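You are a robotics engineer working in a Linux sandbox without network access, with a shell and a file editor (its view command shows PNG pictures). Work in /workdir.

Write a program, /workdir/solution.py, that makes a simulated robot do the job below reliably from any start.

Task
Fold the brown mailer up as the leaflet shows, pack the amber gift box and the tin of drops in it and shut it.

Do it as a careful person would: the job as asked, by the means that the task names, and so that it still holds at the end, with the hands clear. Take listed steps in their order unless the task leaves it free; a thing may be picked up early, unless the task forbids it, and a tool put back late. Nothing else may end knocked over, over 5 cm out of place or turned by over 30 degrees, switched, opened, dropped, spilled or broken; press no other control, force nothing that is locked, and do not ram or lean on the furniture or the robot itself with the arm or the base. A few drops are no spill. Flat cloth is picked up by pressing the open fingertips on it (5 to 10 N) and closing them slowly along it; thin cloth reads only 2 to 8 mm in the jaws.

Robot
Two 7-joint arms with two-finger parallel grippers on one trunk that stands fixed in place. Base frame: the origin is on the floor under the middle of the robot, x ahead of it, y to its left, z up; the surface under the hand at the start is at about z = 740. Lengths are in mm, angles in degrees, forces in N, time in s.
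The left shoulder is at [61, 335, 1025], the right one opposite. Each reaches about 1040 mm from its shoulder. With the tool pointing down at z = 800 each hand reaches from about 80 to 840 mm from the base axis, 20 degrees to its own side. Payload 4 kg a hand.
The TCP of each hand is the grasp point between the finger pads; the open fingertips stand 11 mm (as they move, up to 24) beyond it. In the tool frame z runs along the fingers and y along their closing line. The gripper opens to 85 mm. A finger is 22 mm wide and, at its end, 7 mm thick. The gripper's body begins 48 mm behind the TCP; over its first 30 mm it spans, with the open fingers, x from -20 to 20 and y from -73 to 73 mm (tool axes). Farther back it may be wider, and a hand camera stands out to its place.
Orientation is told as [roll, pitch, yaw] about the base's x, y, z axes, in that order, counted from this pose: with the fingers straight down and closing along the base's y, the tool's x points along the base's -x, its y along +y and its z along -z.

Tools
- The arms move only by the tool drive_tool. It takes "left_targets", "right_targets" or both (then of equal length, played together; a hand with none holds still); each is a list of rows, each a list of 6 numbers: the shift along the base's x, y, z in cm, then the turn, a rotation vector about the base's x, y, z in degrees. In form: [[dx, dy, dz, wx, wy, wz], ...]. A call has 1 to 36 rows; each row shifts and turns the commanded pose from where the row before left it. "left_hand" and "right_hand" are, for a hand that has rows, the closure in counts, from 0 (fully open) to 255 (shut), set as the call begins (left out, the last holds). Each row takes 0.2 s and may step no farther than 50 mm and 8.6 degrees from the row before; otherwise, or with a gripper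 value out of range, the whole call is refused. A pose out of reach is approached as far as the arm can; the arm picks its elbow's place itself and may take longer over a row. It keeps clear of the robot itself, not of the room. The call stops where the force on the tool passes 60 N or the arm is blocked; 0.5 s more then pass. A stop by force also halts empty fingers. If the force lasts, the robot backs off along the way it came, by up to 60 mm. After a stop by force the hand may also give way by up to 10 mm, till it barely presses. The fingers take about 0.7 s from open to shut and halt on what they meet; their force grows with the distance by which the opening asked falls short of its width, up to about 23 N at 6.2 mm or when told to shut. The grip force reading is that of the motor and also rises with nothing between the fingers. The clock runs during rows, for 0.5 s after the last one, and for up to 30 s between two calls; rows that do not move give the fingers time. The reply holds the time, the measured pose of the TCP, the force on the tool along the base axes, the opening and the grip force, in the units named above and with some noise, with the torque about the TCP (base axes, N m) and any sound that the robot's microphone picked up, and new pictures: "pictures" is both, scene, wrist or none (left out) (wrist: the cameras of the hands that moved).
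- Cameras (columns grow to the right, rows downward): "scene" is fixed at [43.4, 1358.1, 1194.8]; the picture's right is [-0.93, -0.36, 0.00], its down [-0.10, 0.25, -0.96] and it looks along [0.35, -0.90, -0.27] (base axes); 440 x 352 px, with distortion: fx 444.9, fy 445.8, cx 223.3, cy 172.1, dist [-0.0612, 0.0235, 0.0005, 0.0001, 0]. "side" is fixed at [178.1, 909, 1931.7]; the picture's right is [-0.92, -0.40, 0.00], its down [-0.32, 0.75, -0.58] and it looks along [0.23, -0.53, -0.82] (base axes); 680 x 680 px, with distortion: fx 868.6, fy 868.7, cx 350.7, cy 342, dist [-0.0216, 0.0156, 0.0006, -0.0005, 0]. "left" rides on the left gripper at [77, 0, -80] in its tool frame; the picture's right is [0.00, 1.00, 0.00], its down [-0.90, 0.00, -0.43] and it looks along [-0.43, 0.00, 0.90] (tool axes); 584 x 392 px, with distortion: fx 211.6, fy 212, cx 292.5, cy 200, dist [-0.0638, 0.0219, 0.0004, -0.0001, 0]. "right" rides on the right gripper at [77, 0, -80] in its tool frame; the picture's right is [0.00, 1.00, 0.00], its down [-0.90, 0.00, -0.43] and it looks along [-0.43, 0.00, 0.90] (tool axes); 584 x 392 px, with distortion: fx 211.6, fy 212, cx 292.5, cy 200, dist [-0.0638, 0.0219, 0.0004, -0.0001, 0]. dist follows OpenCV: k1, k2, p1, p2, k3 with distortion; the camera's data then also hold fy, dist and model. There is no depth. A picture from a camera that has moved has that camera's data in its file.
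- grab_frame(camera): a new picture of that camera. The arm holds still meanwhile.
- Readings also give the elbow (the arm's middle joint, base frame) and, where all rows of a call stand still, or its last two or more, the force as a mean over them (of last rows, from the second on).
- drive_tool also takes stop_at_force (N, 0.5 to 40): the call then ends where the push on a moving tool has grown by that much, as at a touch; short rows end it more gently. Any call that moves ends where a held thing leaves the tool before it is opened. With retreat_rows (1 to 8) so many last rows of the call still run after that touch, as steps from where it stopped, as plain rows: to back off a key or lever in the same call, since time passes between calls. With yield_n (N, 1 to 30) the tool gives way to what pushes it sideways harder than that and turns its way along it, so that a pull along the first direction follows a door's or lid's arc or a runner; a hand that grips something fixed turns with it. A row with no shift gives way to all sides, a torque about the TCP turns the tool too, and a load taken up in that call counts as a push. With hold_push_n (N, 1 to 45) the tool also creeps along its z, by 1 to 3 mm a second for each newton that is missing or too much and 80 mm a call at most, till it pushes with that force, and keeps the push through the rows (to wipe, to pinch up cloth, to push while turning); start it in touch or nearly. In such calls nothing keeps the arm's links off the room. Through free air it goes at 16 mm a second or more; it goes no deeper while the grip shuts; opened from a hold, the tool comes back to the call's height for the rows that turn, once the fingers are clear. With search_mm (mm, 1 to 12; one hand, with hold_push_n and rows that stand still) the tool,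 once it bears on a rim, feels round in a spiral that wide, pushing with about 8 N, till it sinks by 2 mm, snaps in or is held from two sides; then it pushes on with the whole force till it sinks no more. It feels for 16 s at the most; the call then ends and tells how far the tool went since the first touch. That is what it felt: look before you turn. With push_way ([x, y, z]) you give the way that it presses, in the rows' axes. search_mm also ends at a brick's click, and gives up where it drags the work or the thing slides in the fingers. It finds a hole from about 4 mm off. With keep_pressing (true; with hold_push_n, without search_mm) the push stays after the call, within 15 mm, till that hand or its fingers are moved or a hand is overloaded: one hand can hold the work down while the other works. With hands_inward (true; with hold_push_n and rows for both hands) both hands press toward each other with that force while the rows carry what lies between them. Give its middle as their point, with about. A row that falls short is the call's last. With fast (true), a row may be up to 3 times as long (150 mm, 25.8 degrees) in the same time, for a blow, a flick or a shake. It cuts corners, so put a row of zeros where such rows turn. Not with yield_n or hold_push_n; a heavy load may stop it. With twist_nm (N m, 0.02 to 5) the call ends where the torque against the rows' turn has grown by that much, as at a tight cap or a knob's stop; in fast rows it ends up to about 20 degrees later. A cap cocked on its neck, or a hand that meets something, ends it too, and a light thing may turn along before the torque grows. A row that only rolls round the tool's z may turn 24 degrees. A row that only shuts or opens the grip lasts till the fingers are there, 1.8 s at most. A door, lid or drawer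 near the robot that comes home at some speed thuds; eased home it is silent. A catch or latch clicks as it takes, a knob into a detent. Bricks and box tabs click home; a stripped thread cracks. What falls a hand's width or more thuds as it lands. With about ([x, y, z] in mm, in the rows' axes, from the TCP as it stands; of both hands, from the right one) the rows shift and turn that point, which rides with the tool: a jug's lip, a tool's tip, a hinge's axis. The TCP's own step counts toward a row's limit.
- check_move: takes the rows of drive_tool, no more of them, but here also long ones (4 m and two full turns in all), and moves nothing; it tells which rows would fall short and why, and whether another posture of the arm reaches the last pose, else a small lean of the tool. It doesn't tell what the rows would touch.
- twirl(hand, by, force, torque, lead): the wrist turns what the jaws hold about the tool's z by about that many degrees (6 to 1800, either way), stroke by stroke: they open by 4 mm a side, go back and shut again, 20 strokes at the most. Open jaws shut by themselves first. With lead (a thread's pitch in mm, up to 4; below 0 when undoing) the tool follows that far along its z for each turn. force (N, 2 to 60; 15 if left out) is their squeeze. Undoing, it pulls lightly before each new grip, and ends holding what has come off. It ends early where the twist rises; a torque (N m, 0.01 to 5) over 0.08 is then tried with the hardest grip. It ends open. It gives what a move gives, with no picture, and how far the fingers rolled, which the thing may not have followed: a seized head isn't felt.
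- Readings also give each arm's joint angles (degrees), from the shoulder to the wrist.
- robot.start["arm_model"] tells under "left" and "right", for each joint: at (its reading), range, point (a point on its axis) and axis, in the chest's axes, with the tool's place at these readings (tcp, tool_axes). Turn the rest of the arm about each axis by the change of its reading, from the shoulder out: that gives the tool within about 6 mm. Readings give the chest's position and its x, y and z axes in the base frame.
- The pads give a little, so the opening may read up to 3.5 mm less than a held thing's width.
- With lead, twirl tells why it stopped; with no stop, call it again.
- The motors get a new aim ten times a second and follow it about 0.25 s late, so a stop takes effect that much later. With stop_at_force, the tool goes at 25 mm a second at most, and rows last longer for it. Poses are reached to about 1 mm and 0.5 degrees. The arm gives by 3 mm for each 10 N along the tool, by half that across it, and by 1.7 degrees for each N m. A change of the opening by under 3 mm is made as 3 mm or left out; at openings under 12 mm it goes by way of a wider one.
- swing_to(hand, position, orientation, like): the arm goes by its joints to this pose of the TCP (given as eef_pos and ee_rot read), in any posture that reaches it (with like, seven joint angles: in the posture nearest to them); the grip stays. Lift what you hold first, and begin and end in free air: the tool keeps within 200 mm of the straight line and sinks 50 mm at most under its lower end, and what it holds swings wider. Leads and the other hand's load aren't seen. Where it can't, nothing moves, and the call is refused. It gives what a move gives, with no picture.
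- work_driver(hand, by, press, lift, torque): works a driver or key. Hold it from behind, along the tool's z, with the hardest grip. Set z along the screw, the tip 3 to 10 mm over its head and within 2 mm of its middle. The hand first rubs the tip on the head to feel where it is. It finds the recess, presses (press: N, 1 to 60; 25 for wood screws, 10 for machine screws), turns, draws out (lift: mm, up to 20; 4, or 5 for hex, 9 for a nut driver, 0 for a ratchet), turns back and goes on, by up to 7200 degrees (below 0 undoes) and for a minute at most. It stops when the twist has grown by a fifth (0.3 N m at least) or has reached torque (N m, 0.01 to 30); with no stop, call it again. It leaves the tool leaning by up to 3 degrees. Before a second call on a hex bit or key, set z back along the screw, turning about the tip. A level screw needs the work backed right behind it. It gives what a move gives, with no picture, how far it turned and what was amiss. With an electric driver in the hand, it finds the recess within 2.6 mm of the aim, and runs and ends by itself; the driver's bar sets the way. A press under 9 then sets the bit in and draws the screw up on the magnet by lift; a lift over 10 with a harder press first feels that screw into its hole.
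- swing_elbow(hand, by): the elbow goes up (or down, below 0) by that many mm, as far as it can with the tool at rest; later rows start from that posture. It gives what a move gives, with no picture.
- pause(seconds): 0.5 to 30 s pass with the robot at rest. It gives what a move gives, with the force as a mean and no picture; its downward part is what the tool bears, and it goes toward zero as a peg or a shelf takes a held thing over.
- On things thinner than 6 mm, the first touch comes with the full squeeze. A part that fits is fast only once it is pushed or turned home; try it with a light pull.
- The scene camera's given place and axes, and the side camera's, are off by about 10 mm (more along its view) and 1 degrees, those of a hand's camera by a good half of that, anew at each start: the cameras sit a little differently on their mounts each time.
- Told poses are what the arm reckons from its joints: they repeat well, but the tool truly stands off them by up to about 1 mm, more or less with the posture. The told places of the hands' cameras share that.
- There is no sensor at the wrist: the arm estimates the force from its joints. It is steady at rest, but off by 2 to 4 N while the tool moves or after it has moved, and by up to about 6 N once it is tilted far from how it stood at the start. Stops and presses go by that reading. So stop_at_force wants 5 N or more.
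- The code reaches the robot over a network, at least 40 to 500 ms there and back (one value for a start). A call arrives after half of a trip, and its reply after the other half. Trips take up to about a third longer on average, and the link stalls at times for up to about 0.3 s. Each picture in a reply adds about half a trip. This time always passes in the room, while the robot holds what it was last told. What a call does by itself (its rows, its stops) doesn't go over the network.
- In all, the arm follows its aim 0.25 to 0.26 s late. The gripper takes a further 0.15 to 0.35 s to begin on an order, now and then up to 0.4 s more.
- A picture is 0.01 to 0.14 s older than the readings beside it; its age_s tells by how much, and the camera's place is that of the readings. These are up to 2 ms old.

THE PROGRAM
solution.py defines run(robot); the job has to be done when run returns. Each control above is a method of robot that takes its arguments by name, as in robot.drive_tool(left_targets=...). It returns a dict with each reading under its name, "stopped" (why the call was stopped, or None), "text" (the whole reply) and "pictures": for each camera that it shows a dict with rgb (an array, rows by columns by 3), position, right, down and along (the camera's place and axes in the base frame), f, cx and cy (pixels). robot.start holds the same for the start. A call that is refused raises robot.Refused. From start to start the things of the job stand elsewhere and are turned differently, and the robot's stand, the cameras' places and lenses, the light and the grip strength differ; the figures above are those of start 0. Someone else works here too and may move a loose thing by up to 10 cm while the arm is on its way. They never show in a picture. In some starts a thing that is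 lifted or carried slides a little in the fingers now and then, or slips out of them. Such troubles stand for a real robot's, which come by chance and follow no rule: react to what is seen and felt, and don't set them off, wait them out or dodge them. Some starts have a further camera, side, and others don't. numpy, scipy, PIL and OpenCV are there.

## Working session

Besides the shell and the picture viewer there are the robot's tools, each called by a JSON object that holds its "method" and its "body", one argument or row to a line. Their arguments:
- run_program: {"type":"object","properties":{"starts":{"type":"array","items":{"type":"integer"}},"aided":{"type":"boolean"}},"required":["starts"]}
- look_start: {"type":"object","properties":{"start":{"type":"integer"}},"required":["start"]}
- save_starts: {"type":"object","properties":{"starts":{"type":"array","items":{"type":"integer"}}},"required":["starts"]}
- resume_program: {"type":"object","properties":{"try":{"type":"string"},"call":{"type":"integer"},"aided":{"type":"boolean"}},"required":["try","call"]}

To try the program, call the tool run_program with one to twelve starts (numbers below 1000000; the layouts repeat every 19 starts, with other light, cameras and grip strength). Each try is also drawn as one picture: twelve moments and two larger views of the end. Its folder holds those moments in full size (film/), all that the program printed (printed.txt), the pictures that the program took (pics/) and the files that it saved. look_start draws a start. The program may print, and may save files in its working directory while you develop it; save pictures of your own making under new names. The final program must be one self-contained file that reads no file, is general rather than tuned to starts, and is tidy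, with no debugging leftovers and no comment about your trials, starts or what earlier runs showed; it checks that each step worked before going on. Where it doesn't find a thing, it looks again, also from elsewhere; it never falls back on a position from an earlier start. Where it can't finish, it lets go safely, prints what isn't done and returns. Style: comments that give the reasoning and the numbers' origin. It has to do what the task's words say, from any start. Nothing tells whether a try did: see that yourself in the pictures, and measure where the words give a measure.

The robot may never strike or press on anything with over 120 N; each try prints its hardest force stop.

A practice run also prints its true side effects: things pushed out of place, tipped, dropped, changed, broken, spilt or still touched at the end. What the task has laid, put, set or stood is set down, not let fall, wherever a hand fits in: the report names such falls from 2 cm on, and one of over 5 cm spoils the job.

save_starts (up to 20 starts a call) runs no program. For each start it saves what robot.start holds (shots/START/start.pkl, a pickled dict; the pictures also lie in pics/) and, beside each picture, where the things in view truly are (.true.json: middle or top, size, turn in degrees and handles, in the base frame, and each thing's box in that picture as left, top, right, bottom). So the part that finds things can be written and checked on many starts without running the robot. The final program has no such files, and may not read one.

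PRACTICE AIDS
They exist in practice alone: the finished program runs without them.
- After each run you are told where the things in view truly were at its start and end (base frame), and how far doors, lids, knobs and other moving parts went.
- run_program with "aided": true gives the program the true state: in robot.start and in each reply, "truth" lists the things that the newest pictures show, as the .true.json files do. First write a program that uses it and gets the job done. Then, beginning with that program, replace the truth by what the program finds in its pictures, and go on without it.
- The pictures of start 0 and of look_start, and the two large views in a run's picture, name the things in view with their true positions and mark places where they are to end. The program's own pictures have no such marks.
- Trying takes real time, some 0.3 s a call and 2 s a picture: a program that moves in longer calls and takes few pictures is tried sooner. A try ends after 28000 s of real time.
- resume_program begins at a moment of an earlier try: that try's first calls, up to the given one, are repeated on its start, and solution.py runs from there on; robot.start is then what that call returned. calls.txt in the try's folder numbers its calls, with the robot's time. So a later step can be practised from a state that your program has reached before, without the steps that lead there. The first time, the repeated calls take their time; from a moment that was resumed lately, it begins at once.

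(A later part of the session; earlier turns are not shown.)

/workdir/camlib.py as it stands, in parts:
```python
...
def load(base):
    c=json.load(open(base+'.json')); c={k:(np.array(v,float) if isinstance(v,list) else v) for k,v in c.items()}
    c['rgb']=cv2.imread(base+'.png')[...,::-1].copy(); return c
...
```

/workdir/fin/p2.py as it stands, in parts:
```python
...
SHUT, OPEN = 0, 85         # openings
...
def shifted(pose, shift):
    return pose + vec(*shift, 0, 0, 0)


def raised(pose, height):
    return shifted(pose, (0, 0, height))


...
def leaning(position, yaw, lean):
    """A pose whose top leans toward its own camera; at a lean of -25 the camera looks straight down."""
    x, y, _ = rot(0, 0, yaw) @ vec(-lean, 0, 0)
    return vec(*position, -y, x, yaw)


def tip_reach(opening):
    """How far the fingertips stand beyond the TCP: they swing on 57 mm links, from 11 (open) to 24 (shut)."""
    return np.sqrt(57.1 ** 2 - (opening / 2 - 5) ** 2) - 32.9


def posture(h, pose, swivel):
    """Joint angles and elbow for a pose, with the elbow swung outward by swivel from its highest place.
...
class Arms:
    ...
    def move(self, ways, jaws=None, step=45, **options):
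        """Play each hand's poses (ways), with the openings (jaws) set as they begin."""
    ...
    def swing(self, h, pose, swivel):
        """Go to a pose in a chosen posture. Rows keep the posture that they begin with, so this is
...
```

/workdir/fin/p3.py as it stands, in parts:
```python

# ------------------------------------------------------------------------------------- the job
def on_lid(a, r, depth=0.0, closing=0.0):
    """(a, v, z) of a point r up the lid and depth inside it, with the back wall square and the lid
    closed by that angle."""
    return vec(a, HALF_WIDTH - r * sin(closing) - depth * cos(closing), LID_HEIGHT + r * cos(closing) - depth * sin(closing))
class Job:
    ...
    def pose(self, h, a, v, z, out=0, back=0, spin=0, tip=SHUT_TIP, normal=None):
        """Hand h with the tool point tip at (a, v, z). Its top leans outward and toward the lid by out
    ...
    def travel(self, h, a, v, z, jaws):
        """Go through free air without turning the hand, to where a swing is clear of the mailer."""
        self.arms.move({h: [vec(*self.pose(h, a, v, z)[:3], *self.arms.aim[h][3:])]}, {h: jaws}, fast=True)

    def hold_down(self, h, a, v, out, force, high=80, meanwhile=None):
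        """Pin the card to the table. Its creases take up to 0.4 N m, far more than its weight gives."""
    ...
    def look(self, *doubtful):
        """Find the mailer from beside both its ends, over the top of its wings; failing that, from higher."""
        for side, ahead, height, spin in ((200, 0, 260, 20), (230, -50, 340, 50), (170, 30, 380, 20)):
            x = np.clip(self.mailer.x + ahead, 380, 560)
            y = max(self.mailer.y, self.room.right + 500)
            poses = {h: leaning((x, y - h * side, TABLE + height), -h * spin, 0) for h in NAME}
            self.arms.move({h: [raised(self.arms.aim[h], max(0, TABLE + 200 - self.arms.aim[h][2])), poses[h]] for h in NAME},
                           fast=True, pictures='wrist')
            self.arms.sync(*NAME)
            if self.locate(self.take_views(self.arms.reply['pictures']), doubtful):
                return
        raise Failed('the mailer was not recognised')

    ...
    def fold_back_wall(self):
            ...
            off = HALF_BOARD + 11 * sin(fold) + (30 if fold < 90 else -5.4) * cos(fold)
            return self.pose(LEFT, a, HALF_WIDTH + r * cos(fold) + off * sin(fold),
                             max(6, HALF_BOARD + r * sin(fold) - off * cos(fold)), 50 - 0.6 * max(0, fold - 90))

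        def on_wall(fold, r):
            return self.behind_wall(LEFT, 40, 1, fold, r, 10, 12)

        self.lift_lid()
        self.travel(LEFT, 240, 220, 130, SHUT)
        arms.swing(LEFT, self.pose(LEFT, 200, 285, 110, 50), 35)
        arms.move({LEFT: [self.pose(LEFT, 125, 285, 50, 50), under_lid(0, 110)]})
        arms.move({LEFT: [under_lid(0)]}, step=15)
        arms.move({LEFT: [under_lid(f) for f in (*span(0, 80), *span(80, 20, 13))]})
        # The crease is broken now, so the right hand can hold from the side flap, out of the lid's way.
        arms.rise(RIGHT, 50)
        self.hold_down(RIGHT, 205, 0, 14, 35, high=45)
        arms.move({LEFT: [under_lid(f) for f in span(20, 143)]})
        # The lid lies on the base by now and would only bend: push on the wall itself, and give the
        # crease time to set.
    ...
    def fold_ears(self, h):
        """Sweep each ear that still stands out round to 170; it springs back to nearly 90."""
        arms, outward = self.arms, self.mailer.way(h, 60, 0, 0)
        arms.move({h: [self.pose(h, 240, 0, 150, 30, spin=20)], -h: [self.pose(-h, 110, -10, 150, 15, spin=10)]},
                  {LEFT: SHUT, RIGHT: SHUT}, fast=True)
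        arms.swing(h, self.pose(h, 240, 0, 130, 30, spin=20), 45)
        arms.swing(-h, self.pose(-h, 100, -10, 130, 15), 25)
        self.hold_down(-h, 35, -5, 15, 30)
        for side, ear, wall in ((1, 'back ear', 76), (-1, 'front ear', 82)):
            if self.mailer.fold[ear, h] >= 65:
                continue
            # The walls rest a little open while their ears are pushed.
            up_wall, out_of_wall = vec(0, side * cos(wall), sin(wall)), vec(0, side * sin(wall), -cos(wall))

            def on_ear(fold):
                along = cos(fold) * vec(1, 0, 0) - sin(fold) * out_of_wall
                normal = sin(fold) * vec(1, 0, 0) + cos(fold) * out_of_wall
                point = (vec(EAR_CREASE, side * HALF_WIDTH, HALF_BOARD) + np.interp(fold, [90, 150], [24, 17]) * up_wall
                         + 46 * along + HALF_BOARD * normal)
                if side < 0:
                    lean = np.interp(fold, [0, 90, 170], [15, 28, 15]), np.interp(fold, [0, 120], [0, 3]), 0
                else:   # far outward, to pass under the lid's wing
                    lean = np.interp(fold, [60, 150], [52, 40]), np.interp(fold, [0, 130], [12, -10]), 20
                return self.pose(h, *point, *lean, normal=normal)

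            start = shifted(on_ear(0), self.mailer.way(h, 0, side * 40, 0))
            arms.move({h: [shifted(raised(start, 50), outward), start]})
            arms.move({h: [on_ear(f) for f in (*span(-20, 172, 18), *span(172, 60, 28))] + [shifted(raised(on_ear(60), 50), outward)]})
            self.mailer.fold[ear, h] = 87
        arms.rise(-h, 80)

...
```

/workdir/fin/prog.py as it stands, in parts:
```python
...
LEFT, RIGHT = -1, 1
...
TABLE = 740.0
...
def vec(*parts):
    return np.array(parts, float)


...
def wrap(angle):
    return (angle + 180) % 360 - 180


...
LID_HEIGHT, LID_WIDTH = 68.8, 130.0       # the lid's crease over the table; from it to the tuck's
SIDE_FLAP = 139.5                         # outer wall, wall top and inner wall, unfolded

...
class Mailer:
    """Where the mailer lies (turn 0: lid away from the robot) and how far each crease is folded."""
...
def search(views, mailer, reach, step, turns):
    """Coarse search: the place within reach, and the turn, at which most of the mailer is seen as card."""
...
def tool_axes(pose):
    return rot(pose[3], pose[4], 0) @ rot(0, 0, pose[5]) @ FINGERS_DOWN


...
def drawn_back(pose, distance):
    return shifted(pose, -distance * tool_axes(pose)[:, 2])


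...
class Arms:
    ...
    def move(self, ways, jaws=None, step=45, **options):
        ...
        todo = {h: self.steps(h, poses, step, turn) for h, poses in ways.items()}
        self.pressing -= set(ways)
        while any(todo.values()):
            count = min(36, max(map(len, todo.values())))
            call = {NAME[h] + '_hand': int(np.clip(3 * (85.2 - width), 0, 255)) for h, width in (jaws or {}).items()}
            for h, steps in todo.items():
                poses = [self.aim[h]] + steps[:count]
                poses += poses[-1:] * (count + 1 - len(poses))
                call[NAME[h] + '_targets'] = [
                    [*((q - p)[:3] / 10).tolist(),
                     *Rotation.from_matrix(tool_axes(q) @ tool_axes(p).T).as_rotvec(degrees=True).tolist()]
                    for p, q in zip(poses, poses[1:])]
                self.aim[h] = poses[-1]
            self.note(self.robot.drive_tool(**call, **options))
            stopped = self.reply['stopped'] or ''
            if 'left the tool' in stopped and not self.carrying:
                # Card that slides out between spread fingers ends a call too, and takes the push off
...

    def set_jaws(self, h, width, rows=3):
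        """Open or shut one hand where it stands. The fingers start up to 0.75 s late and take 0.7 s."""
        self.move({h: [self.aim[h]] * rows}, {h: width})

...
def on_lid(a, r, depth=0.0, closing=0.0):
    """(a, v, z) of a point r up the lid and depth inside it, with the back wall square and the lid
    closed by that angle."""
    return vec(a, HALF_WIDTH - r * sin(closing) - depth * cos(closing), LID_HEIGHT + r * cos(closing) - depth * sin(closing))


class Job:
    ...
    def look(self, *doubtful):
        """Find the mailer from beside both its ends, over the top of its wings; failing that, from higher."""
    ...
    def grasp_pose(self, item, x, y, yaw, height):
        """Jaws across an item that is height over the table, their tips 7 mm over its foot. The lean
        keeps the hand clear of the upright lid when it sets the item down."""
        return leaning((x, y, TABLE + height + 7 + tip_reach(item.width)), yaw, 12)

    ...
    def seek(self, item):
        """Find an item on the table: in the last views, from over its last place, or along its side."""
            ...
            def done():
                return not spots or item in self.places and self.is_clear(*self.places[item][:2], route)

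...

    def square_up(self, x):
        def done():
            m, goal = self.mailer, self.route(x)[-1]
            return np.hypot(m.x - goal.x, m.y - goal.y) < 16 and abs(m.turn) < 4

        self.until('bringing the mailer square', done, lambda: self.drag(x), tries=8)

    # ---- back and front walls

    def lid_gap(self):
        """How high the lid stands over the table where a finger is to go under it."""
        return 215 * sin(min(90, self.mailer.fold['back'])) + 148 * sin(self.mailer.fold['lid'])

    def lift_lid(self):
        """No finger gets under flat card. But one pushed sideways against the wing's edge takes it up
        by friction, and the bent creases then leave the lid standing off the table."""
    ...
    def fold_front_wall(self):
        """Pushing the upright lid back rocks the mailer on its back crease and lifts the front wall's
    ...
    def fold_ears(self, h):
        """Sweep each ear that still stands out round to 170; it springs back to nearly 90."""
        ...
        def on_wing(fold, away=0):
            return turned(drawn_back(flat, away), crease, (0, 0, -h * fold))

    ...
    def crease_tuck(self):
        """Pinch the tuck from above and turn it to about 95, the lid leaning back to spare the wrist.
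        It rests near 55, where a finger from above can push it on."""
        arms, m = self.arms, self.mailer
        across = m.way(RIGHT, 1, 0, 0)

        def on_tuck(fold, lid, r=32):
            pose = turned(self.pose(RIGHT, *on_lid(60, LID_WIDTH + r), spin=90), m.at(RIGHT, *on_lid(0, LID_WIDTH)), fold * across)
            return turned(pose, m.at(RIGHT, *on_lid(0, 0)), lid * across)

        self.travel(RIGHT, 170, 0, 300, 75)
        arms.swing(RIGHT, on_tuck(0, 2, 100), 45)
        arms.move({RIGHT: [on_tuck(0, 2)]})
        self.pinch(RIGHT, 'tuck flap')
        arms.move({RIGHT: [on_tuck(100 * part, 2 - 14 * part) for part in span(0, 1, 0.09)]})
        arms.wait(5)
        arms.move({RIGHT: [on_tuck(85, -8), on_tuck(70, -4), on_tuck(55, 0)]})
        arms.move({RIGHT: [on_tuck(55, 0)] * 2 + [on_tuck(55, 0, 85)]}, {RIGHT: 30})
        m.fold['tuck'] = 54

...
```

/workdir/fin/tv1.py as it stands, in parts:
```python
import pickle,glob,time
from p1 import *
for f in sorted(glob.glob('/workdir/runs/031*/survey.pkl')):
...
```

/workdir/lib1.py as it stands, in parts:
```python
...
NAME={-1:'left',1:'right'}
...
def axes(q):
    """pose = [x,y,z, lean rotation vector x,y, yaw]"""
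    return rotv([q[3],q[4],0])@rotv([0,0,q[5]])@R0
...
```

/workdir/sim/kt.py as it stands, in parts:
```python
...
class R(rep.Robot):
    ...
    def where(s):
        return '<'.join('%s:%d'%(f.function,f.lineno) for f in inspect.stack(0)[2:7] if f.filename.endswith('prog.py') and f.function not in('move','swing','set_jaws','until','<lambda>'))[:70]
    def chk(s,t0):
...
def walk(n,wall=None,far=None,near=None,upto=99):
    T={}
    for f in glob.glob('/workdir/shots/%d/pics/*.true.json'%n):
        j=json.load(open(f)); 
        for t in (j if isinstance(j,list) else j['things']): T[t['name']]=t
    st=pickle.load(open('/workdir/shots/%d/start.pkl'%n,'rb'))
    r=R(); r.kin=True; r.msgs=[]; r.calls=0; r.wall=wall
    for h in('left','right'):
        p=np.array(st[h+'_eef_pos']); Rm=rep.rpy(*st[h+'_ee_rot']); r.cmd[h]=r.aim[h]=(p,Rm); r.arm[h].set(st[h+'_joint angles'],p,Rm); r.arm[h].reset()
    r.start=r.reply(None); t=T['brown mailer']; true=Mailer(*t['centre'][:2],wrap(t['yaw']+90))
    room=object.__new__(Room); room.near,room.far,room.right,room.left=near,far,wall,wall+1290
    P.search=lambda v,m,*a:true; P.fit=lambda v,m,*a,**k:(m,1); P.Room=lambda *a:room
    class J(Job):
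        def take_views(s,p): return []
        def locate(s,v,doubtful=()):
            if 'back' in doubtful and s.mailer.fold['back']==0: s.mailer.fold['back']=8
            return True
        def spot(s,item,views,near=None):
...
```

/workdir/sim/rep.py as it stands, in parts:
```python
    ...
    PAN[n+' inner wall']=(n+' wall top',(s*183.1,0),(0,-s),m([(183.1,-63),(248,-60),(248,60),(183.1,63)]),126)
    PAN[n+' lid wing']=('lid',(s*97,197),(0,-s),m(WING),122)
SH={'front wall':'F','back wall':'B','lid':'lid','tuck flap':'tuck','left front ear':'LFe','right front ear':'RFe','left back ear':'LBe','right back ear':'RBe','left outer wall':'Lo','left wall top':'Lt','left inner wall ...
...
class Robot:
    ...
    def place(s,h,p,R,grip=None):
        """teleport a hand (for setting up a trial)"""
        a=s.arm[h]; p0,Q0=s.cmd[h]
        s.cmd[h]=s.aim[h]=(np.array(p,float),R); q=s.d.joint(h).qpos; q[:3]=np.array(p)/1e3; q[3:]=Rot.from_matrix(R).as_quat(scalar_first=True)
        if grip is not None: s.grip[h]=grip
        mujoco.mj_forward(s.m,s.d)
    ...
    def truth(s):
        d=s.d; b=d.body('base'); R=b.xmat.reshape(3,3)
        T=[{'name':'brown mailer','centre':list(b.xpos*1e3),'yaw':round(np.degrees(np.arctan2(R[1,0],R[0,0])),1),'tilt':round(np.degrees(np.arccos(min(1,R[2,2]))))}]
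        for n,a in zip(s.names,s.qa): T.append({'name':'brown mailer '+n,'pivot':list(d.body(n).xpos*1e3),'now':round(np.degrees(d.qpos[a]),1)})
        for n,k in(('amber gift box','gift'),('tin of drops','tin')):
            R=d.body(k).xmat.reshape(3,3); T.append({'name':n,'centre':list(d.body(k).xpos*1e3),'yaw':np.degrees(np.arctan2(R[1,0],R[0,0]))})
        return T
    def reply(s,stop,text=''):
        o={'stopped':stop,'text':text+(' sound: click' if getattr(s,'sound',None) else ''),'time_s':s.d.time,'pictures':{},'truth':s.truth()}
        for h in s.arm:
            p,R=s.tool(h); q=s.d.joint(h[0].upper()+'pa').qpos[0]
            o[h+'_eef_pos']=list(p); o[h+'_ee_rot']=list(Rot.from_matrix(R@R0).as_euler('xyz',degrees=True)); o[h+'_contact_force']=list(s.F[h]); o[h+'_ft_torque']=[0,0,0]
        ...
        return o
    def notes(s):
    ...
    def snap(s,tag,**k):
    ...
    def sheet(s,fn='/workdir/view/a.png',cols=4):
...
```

View /workdir/view/a.png

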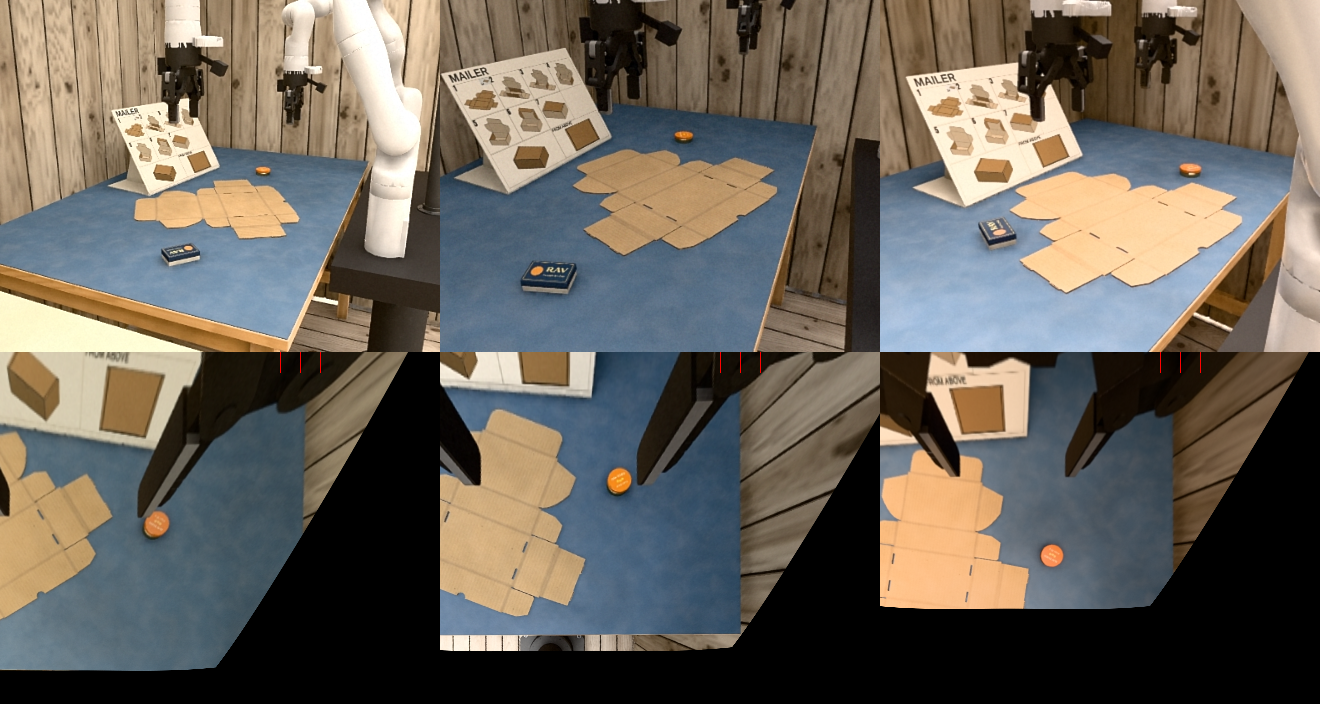

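```bash
cd /workdir; python3 - <<'EOF'
s=open('fin/p3.py').read()
def rep(a,b):
    global s
    assert s.count(a)==1,(s.count(a),a); s=s.replace(a,b)
rep("""        self.travel(LEFT, 240, 220, 130, SHUT)
        arms.swing(LEFT, self.pose(LEFT, 200, 285, 110, 50), 35)
""","""        self.travel(LEFT, 240, 220, 130, SHUT)
        arms.swing(LEFT, self.pose(LEFT, 200, 285, 110, 50, spin=20), 60)
""")
rep("""        arms.move({h: [self.pose(h, 240, 0, 150, 30, spin=20)], -h: [self.pose(-h, 110, -10, 150, 15, spin=10)]},
                  {LEFT: SHUT, RIGHT: SHUT}, fast=True)
        arms.swing(h, self.pose(h, 240, 0, 130, 30, spin=20), 45)
        arms.swing(-h, self.pose(-h, 100, -10, 130, 15), 25)
        self.hold_down(-h, 35, -5, 15, 30)
        for side, ear, wall in ((1, 'back ear', 76), (-1, 'front ear', 82)):
            if self.mailer.fold[ear, h] >= 65:
                continue
""","""        self.travel(-h, 110, -10, 170, SHUT)
        arms.swing(-h, self.pose(-h, 100, -10, 130, 15), 25)
        self.hold_down(-h, 35, -5, 15, 30)
        for side, ear, wall, swivel in ((-1, 'front ear', 82, 25), (1, 'back ear', 76, 0)):
            if self.mailer.fold[ear, h] >= 65:
                continue
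""")
rep("""np.interp(fold, [0, 120], [0, 3]), 0
""","""np.interp(fold, [0, 120], [0, 3])
""")
rep("""np.interp(fold, [0, 130], [12, -10]), 20
""","""np.interp(fold, [0, 130], [12, -10])
""")
rep("""            arms.move({h: [shifted(raised(start, 50), outward), start]})
""","""            self.travel(h, 250, 0, 160, SHUT)
            arms.swing(h, self.pose(h, 250, 0, 160, *((15, 0) if side < 0 else (45, 10))), swivel)
            arms.move({h: [shifted(raised(start, 50), outward), start]})
""")
rep("""            self.arms.move({h: [raised(self.arms.aim[h], max(0, TABLE + 200 - self.arms.aim[h][2])), poses[h]] for h in NAME},
                           fast=True, pictures='wrist')
""","""            self.arms.reach(poses, 15, pictures='wrist')
""")
rep("""            y = max(self.mailer.y, self.room.right + 500)
""","""            y = max(self.mailer.y, self.room.right + 480)
""")
open('fin/p3.py','w').write(s)
s=open('fin/p2.py').read()
rep("""

# ------------------------------------------------------------------------------------- the job
""","""
    def reach(self, poses, swivel, **options):
        \"\"\"Take the hands up and over to poses in free air: by rows, or by a swing if that would
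        twist a joint by more than a quarter turn.\"\"\"
        twisted = [h for h, pose in poses.items()
                   if np.abs(posture(h, pose, swivel)[0] - self.reply[NAME[h] + '_joint angles']).max() > 90]
        ways = {h: [raised(self.aim[h], max(0, TABLE + 200 - self.aim[h][2])),
                    vec(*pose[:3], *self.aim[h][3:]) if h in twisted else pose] for h, pose in poses.items()}
        if twisted:
            self.move(ways, fast=True)
            for h in twisted:
                self.swing(h, poses[h], swivel)
            ways = {h: [pose] for h, pose in poses.items()}
        self.move(ways, fast=True, **options)


# ------------------------------------------------------------------------------------- the job
""")
open('fin/p2.py','w').write(s)
EOF
cd sim; python3 ks.py 430 40 0 back | tail -13;  python3 ks.py 515 40 0 earL earR sideL sideR | grep -v 'sw.\{12\} *y.....$'
```

```text
lift_lid:958<fold_back_wall:978      l sw  21..  18                y 173 
travel:593<fold_back_wall:979        l sw  20..  21                y 260 
fold_back_wall:980                   l sw  61..  61 j7=162         y 496 
fold_back_wall:981                   l sw  62..  76 j7=175         y 406 
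fold_back_wall:982                   l sw  76..  76 j7=174         y 362 
fold_back_wall:983                   l sw  76..  75 j7=172         y 362 
rise:528<fold_back_wall:985          r sw  20..  21                y-222 
hold_down:601<fold_back_wall:986     r sw  21..  23                y-394 
hold_down:602<fold_back_wall:986     r sw  22..  22                y-382 
fold_back_wall:987                   l sw  75..  33 j7=168         y 210 
fold_back_wall:990                   l sw  36..  42                y 132 
fold_back_wall:992                   l sw  43..  44 j7=164         y 132 
rise:528<fold_back_wall:994          r sw  23..  24                y-396 
== earL
fold_ears:1065                       l sw  26..  26 j7=171         y 377 
fold_ears:1066                       l sw  25..  21 j7=170         y 279 
fold_ears:1067                       l sw  22..  32 j7=170         y 190 
travel:593<fold_ears:1064            l sw  32..  33 j7=174         y 392 
fold_ears:1066                       l sw   1..   5 j7=-152        y 422 Traceback (most recent call last):
  File "<stdin>", line 45, in <module>
  File "<stdin>", line 4, in rep
AssertionError: (0, '\n\n# ------------------------------------------------------------------------------------- the job\n')
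Traceback (most recent call last):
  File "/workdir/sim/ks.py", line 34, in <module>
    for st in sys.argv[4:]: print('==',st); ev(st,*map(int,sys.argv[1:4]),-525,look=True)
                                            ~~^^^^^^^^^^^^^^^^^^^^^^^^^^^^^^^^^^^^^^^^^^^
  File "/workdir/sim/ks.py", line 15, in ev
    if look: j.look()
             ~~~~~~^^
  File "/workdir/fin/prog.py", line 657, in look
    self.arms.reach(poses, 15, pictures='wrist')
    ^^^^^^^^^^^^^^^
AttributeError: 'A' object has no attribute 'reach'
Traceback (most recent call last):
  File "/workdir/sim/ks.py", line 34, in <module>
    for st in sys.argv[4:]: print('==',st); ev(st,*map(int,sys.argv[1:4]),-525,look=True)
                                            ~~^^^^^^^^^^^^^^^^^^^^^^^^^^^^^^^^^^^^^^^^^^^
  File "/workdir/sim/ks.py", line 15, in ev
    if look: j.look()
             ~~~~~~^^
  File "/workdir/fin/prog.py", line 657, in look
    self.arms.reach(poses, 15, pictures='wrist')
    ^^^^^^^^^^^^^^^
AttributeError: 'A' object has no attribute 'reach'
```

```bash
cd /workdir; cat >> fin/p2.py <<'EOF'

    def reach(self, poses, swivel, **options):
        """Take the hands up and over to poses in free air: by rows, or by a swing if that would
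        twist a joint by more than a quarter turn."""
        twisted = [h for h, pose in poses.items()
                   if np.abs(posture(h, pose, swivel)[0] - self.reply[NAME[h] + '_joint angles']).max() > 90]
        ways = {h: [raised(self.aim[h], max(0, TABLE + 200 - self.aim[h][2])),
                    vec(*pose[:3], *self.aim[h][3:]) if h in twisted else pose] for h, pose in poses.items()}
        if twisted:
            self.move(ways, fast=True)
            for h in twisted:
                self.swing(h, poses[h], swivel)
            ways = {h: [pose] for h, pose in poses.items()}
        self.move(ways, fast=True, **options)
EOF
cd fin; cat p1.py p2.py p3.py > prog.py; mkdir old; mv p?.py old; cd ..; sed -i '/^os.system/d' sim/kt.py; sed -i 's/from p1 import/from prog import/' fin/tv1.py
cat > ed.py <<'EOF'
class Ed:
    def __init__(s,f='/workdir/fin/prog.py'): s.f=f; s.s=open(f).read()
    def __call__(s,a,b,n=1):
        assert s.s.count(a)==n,(s.s.count(a),a); s.s=s.s.replace(a,b)
    def between(s,a,b,new):
        assert s.s.count(a)==1,(s.s.count(a),a); i=s.s.index(a); j=s.s.index(b,i); s.s=s.s[:i]+new+s.s[j:]
    def __enter__(s): return s
    def __exit__(s,t,*a):
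        if t is None: compile(s.s,s.f,'exec'); open(s.f,'w').write(s.s)
EOF
python3 - <<'EOF'
from ed import Ed
with Ed('sim/kt.py') as e:
    e("if t: print(","if t and any(a.sw and (a.worst[0]<10 or a.ymin<-440 or min(a.sw)<-15) for a in s.arm.values()) or s.agap<25: print(")
EOF
cd sim; python3 ks.py 430 40 0 back;  python3 ks.py 515 40 0 front earL earR sideL sideR wingL wingR shut
```

```text
== back
fold_back_wall:995                   l sw  62..  76 j7=175         y 406 
fold_back_wall:996                   l sw  76..  76 j7=174         y 362 
fold_back_wall:997                   l sw  76..  75 j7=172         y 362 
fold_back_wall:1001                  l sw  75..  33 j7=168         y 210 
== front
fold_front_wall:1033                 l sw  41..  41 j4=139         y 108 
fold_front_wall:1036                 l sw  44..  45 j4=142         y 108 
fold_front_wall:1046                 l sw  44..  43 j4=137         y 121 
== earL
fold_ears:1079                       l sw  26..  26 j7=171         y 377 
fold_ears:1080                       l sw  25..  21 j7=170         y 279 
fold_ears:1081                       l sw  22..  32 j7=170         y 190 
travel:607<fold_ears:1078            l sw  32..  33 j7=174         y 392 
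== earR
fold_ears:1081                       r sw  21..  32 j7=159         y-459 
travel:607<fold_ears:1078            r sw  33..  33 j7=164         y-479 
fold_ears:1079                       r sw   1..   1                y-445 
fold_ears:1080                       r sw   1..   5 j7=-154        y-442 
== sideL
fold_side:1134                       l sw  31..  31 j7=165         y 377 
== sideR
fold_side:1112                       r sw   1..   1                y-461 
fold_side:1119                       r sw   1..   4                y-461 
fold_side:1134                       r sw  31..  31 j7=155         y-454 
fold_side:1135                       r sw  31..  25 j7=154         y-453 
== wingL
hold_front:1175<fold_wing:1211       r sw  36..  36                y-477 
hold_front:1176<fold_wing:1211       r sw  36..  36                y-465 
fold_wing:1216                       l sw  52..  52 j6=-110        y-103 
fold_wing:1218                       l sw  52..  52 j6=-108        y -96 
free_front:1182<fold_wing:1221       r sw  36..  36                y-478 
reach:556<look:671                   l sw  49..  52 j4=131         y 188 | r sw  34..  34                y-472 
== wingR
fold_wing:1213                       r sw  21..  21                y-445 
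fold_wing:1216                       r sw  23..  48 j6=-103        y-490 
fold_wing:1216                       r sw  48..  48 j6=-111        y-142 
fold_wing:1218                       r sw  48..  46 j6=-109        y-308 
== shut
shut_lid:1283                        r sw  13..  30 j4=125         y-451 
reach:556<look:671                   l sw   6..   6                y 240 | r sw  36..  47                y-450 
```

```bash
cd /workdir; python3 - <<'EOF'
from ed import Ed
with Ed() as e:
    e("np.interp(fold, [32, 80], [8, 20])","np.interp(fold, [32, 80], [3, 20])")
    e("np.interp(fold, [32, 90], [28, 42])","np.interp(fold, [32, 90], [18, 42])")
    e("self.arms.swing(g, drawn_back(pose, 90), 35)","self.arms.swing(g, drawn_back(pose, 90), 22)")
    e("np.interp(fold, [0, 120], [0, 3])\n","np.interp(fold, [0, 120], [0, 3]), 15\n")
    e("*((15, 0) if side < 0 else (45, 10))), swivel)","*((15, 0, 15) if side < 0 else (45, 10))), swivel)")
    e("'front ear', 82, 25)","'front ear', 82, 20)")
    e("self.pose(RIGHT, 170, -70, 190, 20, -15, 60)","self.pose(RIGHT, 160, -70, 190, 12, -10, 60)")
EOF
cd sim; python3 ks.py 515 50 0 front earL earR sideL sideR wingL shut; for sw in -10 0 10 30 40; do sed -i "s/arms.swing(h, on_wing(0, 90), [-0-9]*)/arms.swing(h, on_wing(0, 90), $sw)/" ../fin/prog.py; echo SW $sw; python3 ks.py 520 50 0 wingL wingR; done
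```

```text
== front
fold_front_wall:1036                 l sw  43..  44 j4=138         y  83 
== earL
travel:607<fold_ears:1078            l sw  27..  27 j7=166         y 401 
== earR
travel:607<fold_ears:1078            r sw  27..  28 j7=154         y-453 
== sideL
fold_side:1134                       l sw  31..  31 j7=167         y 387 
fold_side:1135                       l sw  31..  24 j7=166         y 172 
== sideR
fold_side:1112                       r sw   1..   1                y-451 
fold_side:1119                       r sw   1..   4                y-451 
fold_side:1134                       r sw  31..  31 j7=154         y-449 
fold_side:1135                       r sw  31..  25 j7=152         y-448 
== wingL
fold_wing:1216                       l sw  52..  52 j6=-109        y -93 
fold_wing:1218                       l sw  52..  52 j6=-108        y -86 
== shut
SW -10
== wingL
fold_wing:1216                       l sw  -8.. -41 j5=-175        y -56 
fold_wing:1216                       l sw -41.. -39 j5=-175        y -93 
fold_wing:1218                       l sw -39.. -35 j5=-174        y -86 
fold_wing:1219                       l sw -33.. -30 j4=133         y  95 
reach:556<look:671                   l sw -22.. -11 j4=134         y 187 | r sw  18..  17                y-395 
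== wingR
fold_wing:1216                       r sw  -8.. -40 j5=-175        y-309 
fold_wing:1216                       r sw -40.. -37 j5=-175        y  17 
fold_wing:1218                       r sw -37.. -31 j5=-174        y -57 
fold_wing:1219                       r sw -29.. -27 j4=121         y-110 
reach:556<look:671                   l sw  19..  19                y 250 | r sw -23.. -17 j4=125         y-212 
SW 0
== wingL
fold_wing:1216                       l sw   2.. -41 j5=-175        y -56 
fold_wing:1216                       l sw -41.. -39 j5=-175        y -93 
fold_wing:1218                       l sw -39.. -35 j5=-174        y -86 
fold_wing:1219                       l sw -33.. -30 j4=133         y  95 
reach:556<look:671                   l sw -22.. -11 j4=134         y 187 | r sw  18..  17                y-395 
== wingR
fold_wing:1216                       r sw   3.. -40 j5=-175        y-332 
fold_wing:1216                       r sw -40.. -37 j5=-175        y  17 
fold_wing:1218                       r sw -37.. -31 j5=-174        y -57 
fold_wing:1219                       r sw -29.. -27 j4=121         y-110 
reach:556<look:671                   l sw  19..  19                y 250 | r sw -23.. -17 j4=125         y-212 
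SW 10
== wingL
fold_wing:1216                       l sw  12.. -42 FAR401/10 j4   y -56 
fold_wing:1216                       l sw -42.. -41 j5=-175        y -93 
fold_wing:1218                       l sw -40.. -33 j5=-174        y -86 
fold_wing:1219                       l sw -31.. -29 j4=131         y  99 
reach:556<look:671                   l sw -21.. -11 j4=131         y 188 | r sw  18..  17                y-395 
== wingR
fold_wing:1216                       r sw  13.. -40 j5=-175        y-404 
fold_wing:1216                       r sw -40.. -37 j5=-175        y  17 
fold_wing:1218                       r sw -37.. -31 j5=-174        y -57 
fold_wing:1219                       r sw -29.. -27 j4=121         y-110 
reach:556<look:671                   l sw  19..  19                y 250 | r sw -23.. -17 j4=125         y-212 
SW 30
== wingL
== wingR
fold_wing:1213                       r sw  31..  31                y-477 
fold_wing:1214                       r sw  32..  32                y-466 
fold_wing:1216                       r sw  32..  37 j4=125         y-458 
fold_wing:1216                       r sw  37..  37 j6=-107        y-119 
SW 40
== wingL
== wingR
fold_wing:1213                       r sw  41..  41                y-511 
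fold_wing:1214                       r sw  41..  41                y-498 
fold_wing:1216                       r sw  40..  26 j4=125         y-486 
```

```bash
cd /workdir; python3 - <<'EOF'
from ed import Ed
with Ed() as e:
    e("arms.swing(h, on_wing(0, 90), 40)","arms.swing(h, on_wing(0, 90), 27)")
    e("""        # The y at which the work is done: the right arm needs 715 mm between it and the windbreak.
        self.lane = float(np.clip(self.room.right + 715, 0, 190))
""","""        # The y at which the work is done. The right arm needs 590 mm between it and the windbreak;
        # beyond 80 it no longer reaches the lid.
        self.lane = float(np.clip(self.room.right + 590, 45, 80))
""")
    e("        self.arms.windbreak = self.room.right\n","")
    e("        self.windbreak = -np.inf   # y of the wall on the right, once it has been seen\n","")
    e("self.square_up(min(500, self.room.far - 250))","self.square_up(min(505, self.room.far - 245))")
    e("x = min(525, self.room.far - 150)","x = min(520, self.room.far - 150)")
    e("""        arms.swing(h, high, 15)""","""        arms.swing(h, high, 5)""")
EOF
cd sim; python3 ks.py 520 65 0 wingL wingR shut front; python3 kt.py 99 0 1 2 3 4 5 6 7 8 9 10 11 12 13 14 15 16 17 18 | grep -v 'j7=1[67]\|fold_wing.*wall\|l j4=1[34][0-9] sw4' | cut -c1-130
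```

```text
== wingL
== wingR
fold_wing:1212                       r sw  28..  28                y-459 
fold_wing:1213                       r sw  29..  30                y-447 
fold_wing:1215                       r sw  29..  39 j6=-99         y-442 
fold_wing:1215                       r sw  39..  39 j6=-109        y-109 
== shut
shut_lid:1266                        r sw  19..  46 j4=20          y-254 
== front
fold_front_wall:1032                 l sw  41..  41 j4=137         y  98 
fold_front_wall:1035                 l sw  44..  44 j4=140         y  98 
fold_front_wall:1045                 l sw  44..  45 j4=136         y 116 
== 0 [180, 765, -545] [12, 40, 136, 222, 346, 367, 389, 481, 554] calls 267
   drag:937  !! l j4=140 sw-8..-2
   fold_side:1111  !! wall 89
   fold_side:1118  !! wall 89
== 1 [180, 770, -745] [12, 48, 145, 230, 354, 374, 397, 489, 562] calls 273
   pick:785<carry_in:859<pack:890  !! l j4=140 sw15..15
   pick:786<carry_in:859<pack:890  !! l j4=142 sw14..14
   carry_in:861<pack:890  !! l j4=141 sw13..29
== 2 [280, 870, -590] [13, 75, 170, 256, 380, 405, 428, 520, 593] calls 288
== 3 [292, 882, -635] [13, 66, 161, 247, 371, 396, 419, 512, 584] calls 282
== 4 [267, 857, -635] [13, 76, 172, 257, 382, 408, 430, 523, 595] calls 288
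== 5 [295, 885, -710] [13, 40, 135, 221, 345, 366, 389, 481, 553] calls 267
== 6 [277, 867, -545] [13, 40, 135, 221, 345, 366, 388, 480, 553] calls 267
   fold_side:1111  !! wall 89
   fold_side:1118  !! wall 89
== 7 [192, 782, -590] [13, 64, 159, 245, 369, 390, 413, 505, 577] calls 282
   pick:785<stand_aside:824  !! l j4=140 sw10..10
   pick:786<stand_aside:824  !! l j4=142 sw9..9
   stand_aside:827<make_room:831  !! l j4=143 sw3..5
   set_down:798<stand_aside:828  !! l j4=142 sw7..7
   set_down:800<stand_aside:828  !! l j4=142 sw9..10
   set_down:803<stand_aside:828  !! l j4=142 sw-12..-1
   reach:555<look:670  !! l j5=175 sw-35..-3 ; l inward -35
   pick:785<carry_in:859<pack:890  !! l j4=141 sw6..6
   pick:786<carry_in:859<pack:890  !! l j4=143 sw-13..-13
   carry_in:861<pack:890  !! l j4=143 sw-8..28
== 8 [252, 842, -540] [13, 64, 159, 245, 369, 394, 417, 509, 582] calls 282
   travel:606<fold_ears:1077  !! wall 88
   fold_side:1111  !! wall 89
   fold_side:1118  !! wall 89
== 9 [277, 867, -600] [13, 58, 153, 239, 363, 384, 406, 498, 571] calls 280
== 10 [235, 830, -645] [13, 57, 152, 237, 361, 382, 404, 497, 569] calls 280
== 11 [185, 745, -740] [13, 21, 118, 204, 328, 352, 375, 467, 540] calls 254
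   drag:932  !! r j4=145 sw-1..5
   drag:933  !! r FAR22/2 j4 sw22..22
   drag:935  !! r FAR12/0 j4 sw56..68
   drag:937  !! r j4=144 sw68..69
== 12 [235, 830, -645] [12, 60, 154, 240, 364, 386, 409, 501, 574] calls 280
== 13 [287, 877, -670] [13, 40, 135, 221, 345, 366, 389, 481, 553] calls 267
== 14 [187, 777, -720] [12, 22, 118, 204, 328, 356, 378, 470, 543] calls 256
   pick:780<carry_in:859<pack:890  !! l j4=143 sw-20..-19
   pick:785<carry_in:859<pack:890  !! l j4=145 sw-19..-19
   pick:786<carry_in:859<pack:890  !! l FAR10/0 j4 sw-20..-20
   carry_in:861<pack:890  !! l FAR5/0 j4 sw-31..-3 ; l inward -31
   set_down:798<carry_in:863<pack:890  !! l j3=-170 sw-7..-7
   set_down:800<carry_in:863<pack:890  !! l j3=-170 sw-7..-7
   set_down:803<carry_in:863<pack:890  !! l j3=-169 sw-7..-7
== 15 [340, 930, -750] [12, 22, 118, 204, 328, 350, 372, 464, 537] calls 254
   fold_back_wall:993<fold_until:740  !! l j4=21 sw62..62
== 16 [232, 822, -675] [13, 42, 137, 223, 347, 371, 393, 486, 558] calls 267
== 17 [265, 855, -620] [12, 41, 137, 223, 347, 371, 394, 486, 558] calls 267
== 18 [285, 925, -700] [12, 67, 162, 248, 372, 394, 417, 509, 581] calls 286
```

```bash
cd /workdir; python3 - <<'EOF'
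import json,glob,numpy as np
R=json.load(open('sim/rooms.json'))
for n in range(19):
    T={}
    for f in glob.glob('shots/%d/pics/*.true.json'%n):
        for t in json.load(open(f))['things']: T[t['name']]=t
    g,t=T['amber gift box'],T['tin of drops']
    print(n,R[str(n)],'gift',g['centre'][:2],g['yaw'],'d%.0f'%np.hypot(g['centre'][0]-61,g['centre'][1]-335),'tin',t['centre'][:2],'d%.0f'%np.hypot(t['centre'][0]-61,t['centre'][1]+335),[ (k,T[k]['centre'][:2]) for k in T if 'mailer' not in k and k not in('amber gift box','tin of drops')])
EOF
```

```text
0 [180, 765, -545] gift [483.0, 561.0] 50.0 d479 tin [533.0, -177.0] d498 []
1 [180, 770, -745] gift [308.0, 172.0] 12.0 d296 tin [518.0, -360.0] d458 []
2 [280, 870, -590] gift [601.0, 424.0] 152.0 d547 tin [416.0, -327.0] d355 []
3 [292, 882, -635] gift [519.0, 312.0] 154.0 d459 tin [414.0, -323.0] d353 []
4 [267, 857, -635] gift [570.0, 326.0] -9.0 d509 tin [639.0, -290.0] d580 []
5 [295, 885, -710] gift [655.0, 203.0] -127.0 d608 tin [607.0, -255.0] d552 []
6 [277, 867, -545] gift [613.0, 449.0] -163.0 d564 tin [647.0, -246.0] d593 []
7 [192, 782, -590] gift [372.0, 361.0] -154.0 d312 tin [508.0, -252.0] d455 []
8 [252, 842, -540] gift [599.0, 293.0] -24.0 d540 tin [470.0, -227.0] d423 []
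9 [277, 867, -600] gift [416.0, 253.0] 53.0 d364 tin [360.0, -318.0] d299 []
10 [235, 830, -645] gift [451.0, 321.0] -163.0 d390 tin [422.0, -324.0] d361 []
11 [185, 745, -740] gift [376.0, 254.0] -53.0 d325 tin [392.0, -449.0] d350 []
12 [235, 830, -645] gift [490.0, 239.0] 80.0 d440 tin [347.0, -318.0] d287 []
13 [287, 877, -670] gift [555.0, 266.0] 66.0 d499 tin [507.0, -486.0] d471 []
14 [187, 777, -720] gift [272.0, 247.0] -122.0 d229 tin [462.0, -532.0] d447 []
15 [340, 930, -750] gift [596.0, 134.0] -109.0 d572 tin [599.0, -536.0] d574 []
16 [232, 822, -675] gift [417.0, 313.0] -67.0 d357 tin [512.0, -417.0] d458 []
17 [265, 855, -620] gift [398.0, 446.0] -67.0 d355 tin [610.0, -254.0] d555 []
18 [285, 925, -700] gift [396.0, 261.0] 83.0 d343 tin [355.0, -354.0] d295 []
```

```bash
cd /workdir; python3 - <<'EOF'
from ed import Ed
with Ed() as e:
    e.between("    def grasp_pose(self","    def seek(self",'''    def grasp_pose(self, item, x, y, yaw, height, lean=12):
        """Jaws across an item that is height over the table, their tips 7 mm over its foot. The lean
        keeps the hand clear of the upright lid when it sets the item down."""
        return leaning((x, y, TABLE + height + 7 + tip_reach(item.width)), yaw, lean)

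    def over_item(self, item, height):
        """The gift box is taken across its width, the tin with the camera away from the windbreak.
        Close to the shoulder the hand has to turn round, or lean further, for the elbow to fold enough."""
        h, (x, y, turn) = item.hand, self.places[item]
        spin = (-h * turn - 15) % 180 + 15
        spins = (90, 180) if item.is_round else [s for s in (spin, spin + 180) if s < 290]
        poses = [self.grasp_pose(item, x, y, -h * s, 0, lean) for lean in (12, 20, 28) for s in spins]
        return raised(min(poses, key=lambda pose: max(138, posture(h, pose, 15)[0][3])), height)

''')
    e("arms.swing(h, high, 5)","arms.swing(h, high, 15)")
    e("for x in range(340, 601, 65)","for x in range(400, 601, 50)")
    e('''                x, y = min(spots, key=lambda p: np.linalg.norm(p - self.places[item][:2]))
                pose = self.grasp_pose(item, x, y, self.arms.aim[item.hand][5], 0)
                self.arms.move({item.hand: [raised(self.arms.aim[item.hand], 15), raised(pose, 15)]})
''','''                x, y = min(spots, key=lambda p: np.linalg.norm(p - self.places[item][:2]))
                held = self.arms.aim[item.hand]
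                pose = vec(x, y, *held[2:])
                self.arms.move({item.hand: [raised(held, 15), raised(pose, 15)]})
''')
    e('''            """The hands should stay well apart, over the table, within reach and off the windbreak."""
            both = np.vstack([left, right])
            excess = (both[:, 0].max() - 660, room.near + 30 - both[:, 0].min(), room.right + 200 - both[:, 1].min())
''','''            """The hands should stay well apart, over the table, within reach and off the windbreak."""
            both = np.vstack([left, right])
            reach = np.linalg.norm(np.vstack([left - SHOULDER[LEFT], right - SHOULDER[RIGHT]])[:, :2], axis=1)
            excess = (reach.max() - 690, 270 - reach.min(), room.near + 30 - both[:, 0].min(), room.right + 200 - both[:, 1].min())
''')
    e("SHUT, OPEN = 0, 85         # openings\n","SHUT, OPEN = 0, 85         # openings\nSHOULDER = {h: vec(61, -h * 335, 1025) for h in NAME}\n")
    e("tool, shoulder, up = axes[:, 2], vec(61, -h * 335, 1025), vec(0, 0, 1)","tool, shoulder, up = axes[:, 2], SHOULDER[h], vec(0, 0, 1)")
with Ed('sim/kt.py') as e:
    e("        for m in r.msgs: print('  ',m)","        for m in r.msgs:\n            if re.search('FAIL|FAR|arms|inward|wall [-0-6]|j[1-6]',m): print('  ',m)")
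EOF
cd sim; python3 kt.py 99 0 1 2 3 4 5 6 7 8 9 10 11 12 13 14 15 16 17 18 | cut -c1-130
```

```text
== 0 [180, 765, -545] [12, 40, 136, 222, 346, 367, 390, 482, 554] calls 267
   drag:943  !! l j4=140 sw-8..-2
== 1 [180, 770, -745] [12, 49, 145, 230, 355, 382, 405, 498, 570] calls 273
== 2 [280, 870, -590] [13, 75, 170, 256, 380, 405, 428, 521, 593] calls 288
== 3 [292, 882, -635] [13, 67, 162, 247, 372, 397, 420, 513, 585] calls 282
== 4 [267, 857, -635] [13, 77, 172, 258, 382, 408, 431, 524, 596] calls 288
== 5 [295, 885, -710] [13, 40, 135, 221, 345, 366, 389, 481, 553] calls 267
== 6 [277, 867, -545] [13, 40, 135, 221, 345, 366, 388, 481, 553] calls 267
== 7 [192, 782, -590] [13, 67, 162, 248, 372, 393, 415, 508, 580] calls 282
== 8 [252, 842, -540] [13, 65, 159, 245, 369, 395, 418, 510, 583] calls 282
== 9 [277, 867, -600] [13, 59, 154, 239, 364, 385, 408, 500, 573] calls 280
== 10 [235, 830, -645] [13, 58, 152, 238, 362, 383, 406, 498, 570] calls 280
== 11 [185, 745, -740] [13, 22, 118, 204, 328, 353, 376, 469, 541] calls 254
== 12 [235, 830, -645] [12, 64, 159, 244, 369, 391, 414, 507, 579] calls 282
== 13 [287, 877, -670] [13, 40, 135, 221, 345, 367, 389, 482, 554] calls 267
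== 14 [187, 777, -720] [12, 22, 118, 204, 328, 358, 381, 474, 547] calls 255
== 15 [340, 930, -750] [12, 23, 119, 204, 329, 350, 373, 465, 538] calls 254
   fold_back_wall:999<fold_until:741  !! l j4=21 sw62..62
== 16 [232, 822, -675] [13, 42, 138, 223, 348, 371, 394, 487, 559] calls 267
== 17 [265, 855, -620] [12, 42, 138, 223, 347, 371, 394, 487, 559] calls 267
== 18 [285, 925, -700] [12, 72, 167, 252, 376, 399, 422, 515, 587] calls 288
```

```bash
cd /workdir; python3 - <<'EOF'
from ed import Ed
with Ed() as e:
    e("((-1, 'front ear', 82, 20), (1, 'back ear', 76, 0))","((1, 'back ear', 76, 0), (-1, 'front ear', 82, 20))")
    e("self.room.near - xs.min())","self.room.near - 35 - xs.min())")
    e("is kept on the table and, before that, off the leaflet's stand.","is kept on the table (a flap may stand 35 mm over the edge) and, before that, off the leaflet's stand.")
EOF
cat > sim/pt.py <<'EOF'
"""physics walk through parts of the final program, with the truth for eyes"""
import sys,inspect; sys.path[:0]=['/workdir/sim','/workdir/fin']
import numpy as np, rep, prog as P
from prog import *
KEY={'front':'front wall','back':'back wall','lid':'lid','tuck':'tuck flap'}
for h in NAME:
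    for a,b in(('front ear','front ear'),('back ear','back ear'),('outer','outer wall'),('top','wall top'),('inner','inner wall'),('wing','lid wing')): KEY[a,h]=NAME[h]+' '+b
class R(rep.Robot):
    shown={}; verbose=True; strict=False
    def say(s):
        T={t['name']:t for t in s.truth()}; m=T['brown mailer']; A={rep.SH[k]:T['brown mailer '+k]['now'] for k in rep.SH}
        a=' '.join('%s=%.0f'%(k,v) for k,v in A.items() if abs(v-s.shown.get(k,0))>3); s.shown.update({k:v for k,v in A.items() if abs(v-s.shown.get(k,0))>3})
        w=[f for f in inspect.stack(0)[2:7] if f.filename.endswith('prog.py') and f.function not in('move','swing','set_jaws','until','<lambda>','wait')]
        n=s.notes()
        if s.verbose and (a or n): print('%s:%d'%(w[0].function,w[0].lineno) if w else '','%.0f,%.0f,%.0f'%(*m['centre'][:2],m['yaw']+90),a,'|',n)
    def drive_tool(s,**k):
        o=super().drive_tool(**k)
        if s.useik: s.say()
        o['heard']='click click' if any(s.latch.values()) else ''; return o
    def swing_to(s,hand,position,orientation,like):
        p0,R0=s.cmd[hand]; Rm=rep.rpy(*orientation); w=Rotation.from_matrix(Rm@R0.T).as_rotvec(degrees=True); d=np.array(position)-p0; n=int(max(np.linalg.norm(d)/100,np.linalg.norm(w)/20))+1
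        s.useik=False; o=s.drive_tool(**{hand+'_targets':[[*d/n/10,*w/n]]*n},fast=True); s.useik=True; s.arm[hand].set(like,np.array(position),Rm); s.say(); return s.reply(None)
    def pause(s,seconds): o=super().pause(seconds); s.say(); return o
    def grab_frame(s,camera): return s.reply(None)
class J(Job):
    def take_views(s,p): return []
    def locate(s,v,doubtful=()):
        T={t['name']:t for t in s.robot.truth()}; t=T['brown mailer']; s.mailer=Mailer(*t['centre'][:2],wrap(t['yaw']+90))
        for k,n in KEY.items(): s.mailer.fold[k]=T['brown mailer '+n]['now']
        return True
    def spot(s,item,views,near=None):
        t={t['name']:t for t in s.robot.truth()}[item.name]; s.places[item]=vec(*t['centre'][:2],t['yaw']); return True
def setup(x=515,y=50,turn=0,angles={},**k):
    r=R(pose=(x,y,turn-90),angles=angles,**k); r.wall=-700
    for h in NAME:
        q=leaning((x,y-h*200,1000),-h*20,0); r.place(NAME[h],q[:3],tool_axes(q),255); r.arm[NAME[h]].set(posture(h,q,15)[0],q[:3],tool_axes(q))
    r.start=r.pause(1); j=J(r); j.locate([]); j.lane=50; j.room=room=object.__new__(Room); room.near,room.far,room.right,room.left=250,850,-700,590
    return r,j
WALLS={"B":(84,151),"F":(84,144),"lid":(3,30)}
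EARS={**WALLS,**{k:(87,171) for k in("LFe","RFe","LBe","RBe")}}
TRAY={"B":(88,151),"F":(88,144),"lid":(0,40),**{k:(90,171) for k in("LFe","RFe","LBe","RBe")},**{k:(90,100) for k in("Lo","Lt","Li","Ro","Rt","Ri")}}
EOF
cd sim; time python3 -c "
from pt import *
r,j=setup(angles=WALLS); j.fold_ears(RIGHT); j.look(); r.snap('a'); r.sheet()
"
```

```text
 515,50,0 F=84 B=84 | 
fold_ears:1086 515,50,0 B=79 RBe=88 | R:padm~RBe:1 R:padp~RBe:3
fold_ears:1085 515,49,0 B=82 | 
fold_ears:1086 515,49,0 F=77 RFe=87 | R:padp~RFe:3 R:padm~RFe:2
real	0m4.828s
user	0m4.938s
sys	0m0.063s
```

```bash
cd /workdir/sim; time python3 -c "
from pt import *
r,j=setup(505,angles={'B':(89,151),'lid':(6,30)}); j.fold_front_wall(); j.look(); r.snap('a'); r.sheet()
"
```

```text
 505,50,0 B=88 | 
fold_front_wall:1040 513,50,0 B=78 | R:padm~lid:0 !! NEAR 3mm L:side/R:vision x1
fold_front_wall:1042 507,50,0  | R:padm~lid:0
hold_down:615 507,50,0  | F~L:padm:0
hold_down:616 506,50,-0 F=28 | F~L:padm:6
press_down:524 507,50,-0  | F~L:padm:5
fold_front_wall:1051 507,51,-0 F=140 LFe=-8 RFe=-7 | F~L:padm:5 LFe~Lo:74 RFe~Ro:75 LFe~base:130 RFe~base:130 !! NEAR 0mm L:couplerm/R:cam x1
fold_front_wall:1052 509,52,-0  | LFe~base:130 RFe~base:130 LFe~Lo:73 RFe~Ro:74
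fold_front_wall:1053 509,52,-0 F=81 LFe=-1 RFe=-1 | LFe~base:111 RFe~base:111 LFe~Lo:58 RFe~Ro:60
real	0m9.221s
user	0m9.354s
sys	0m0.064s
```

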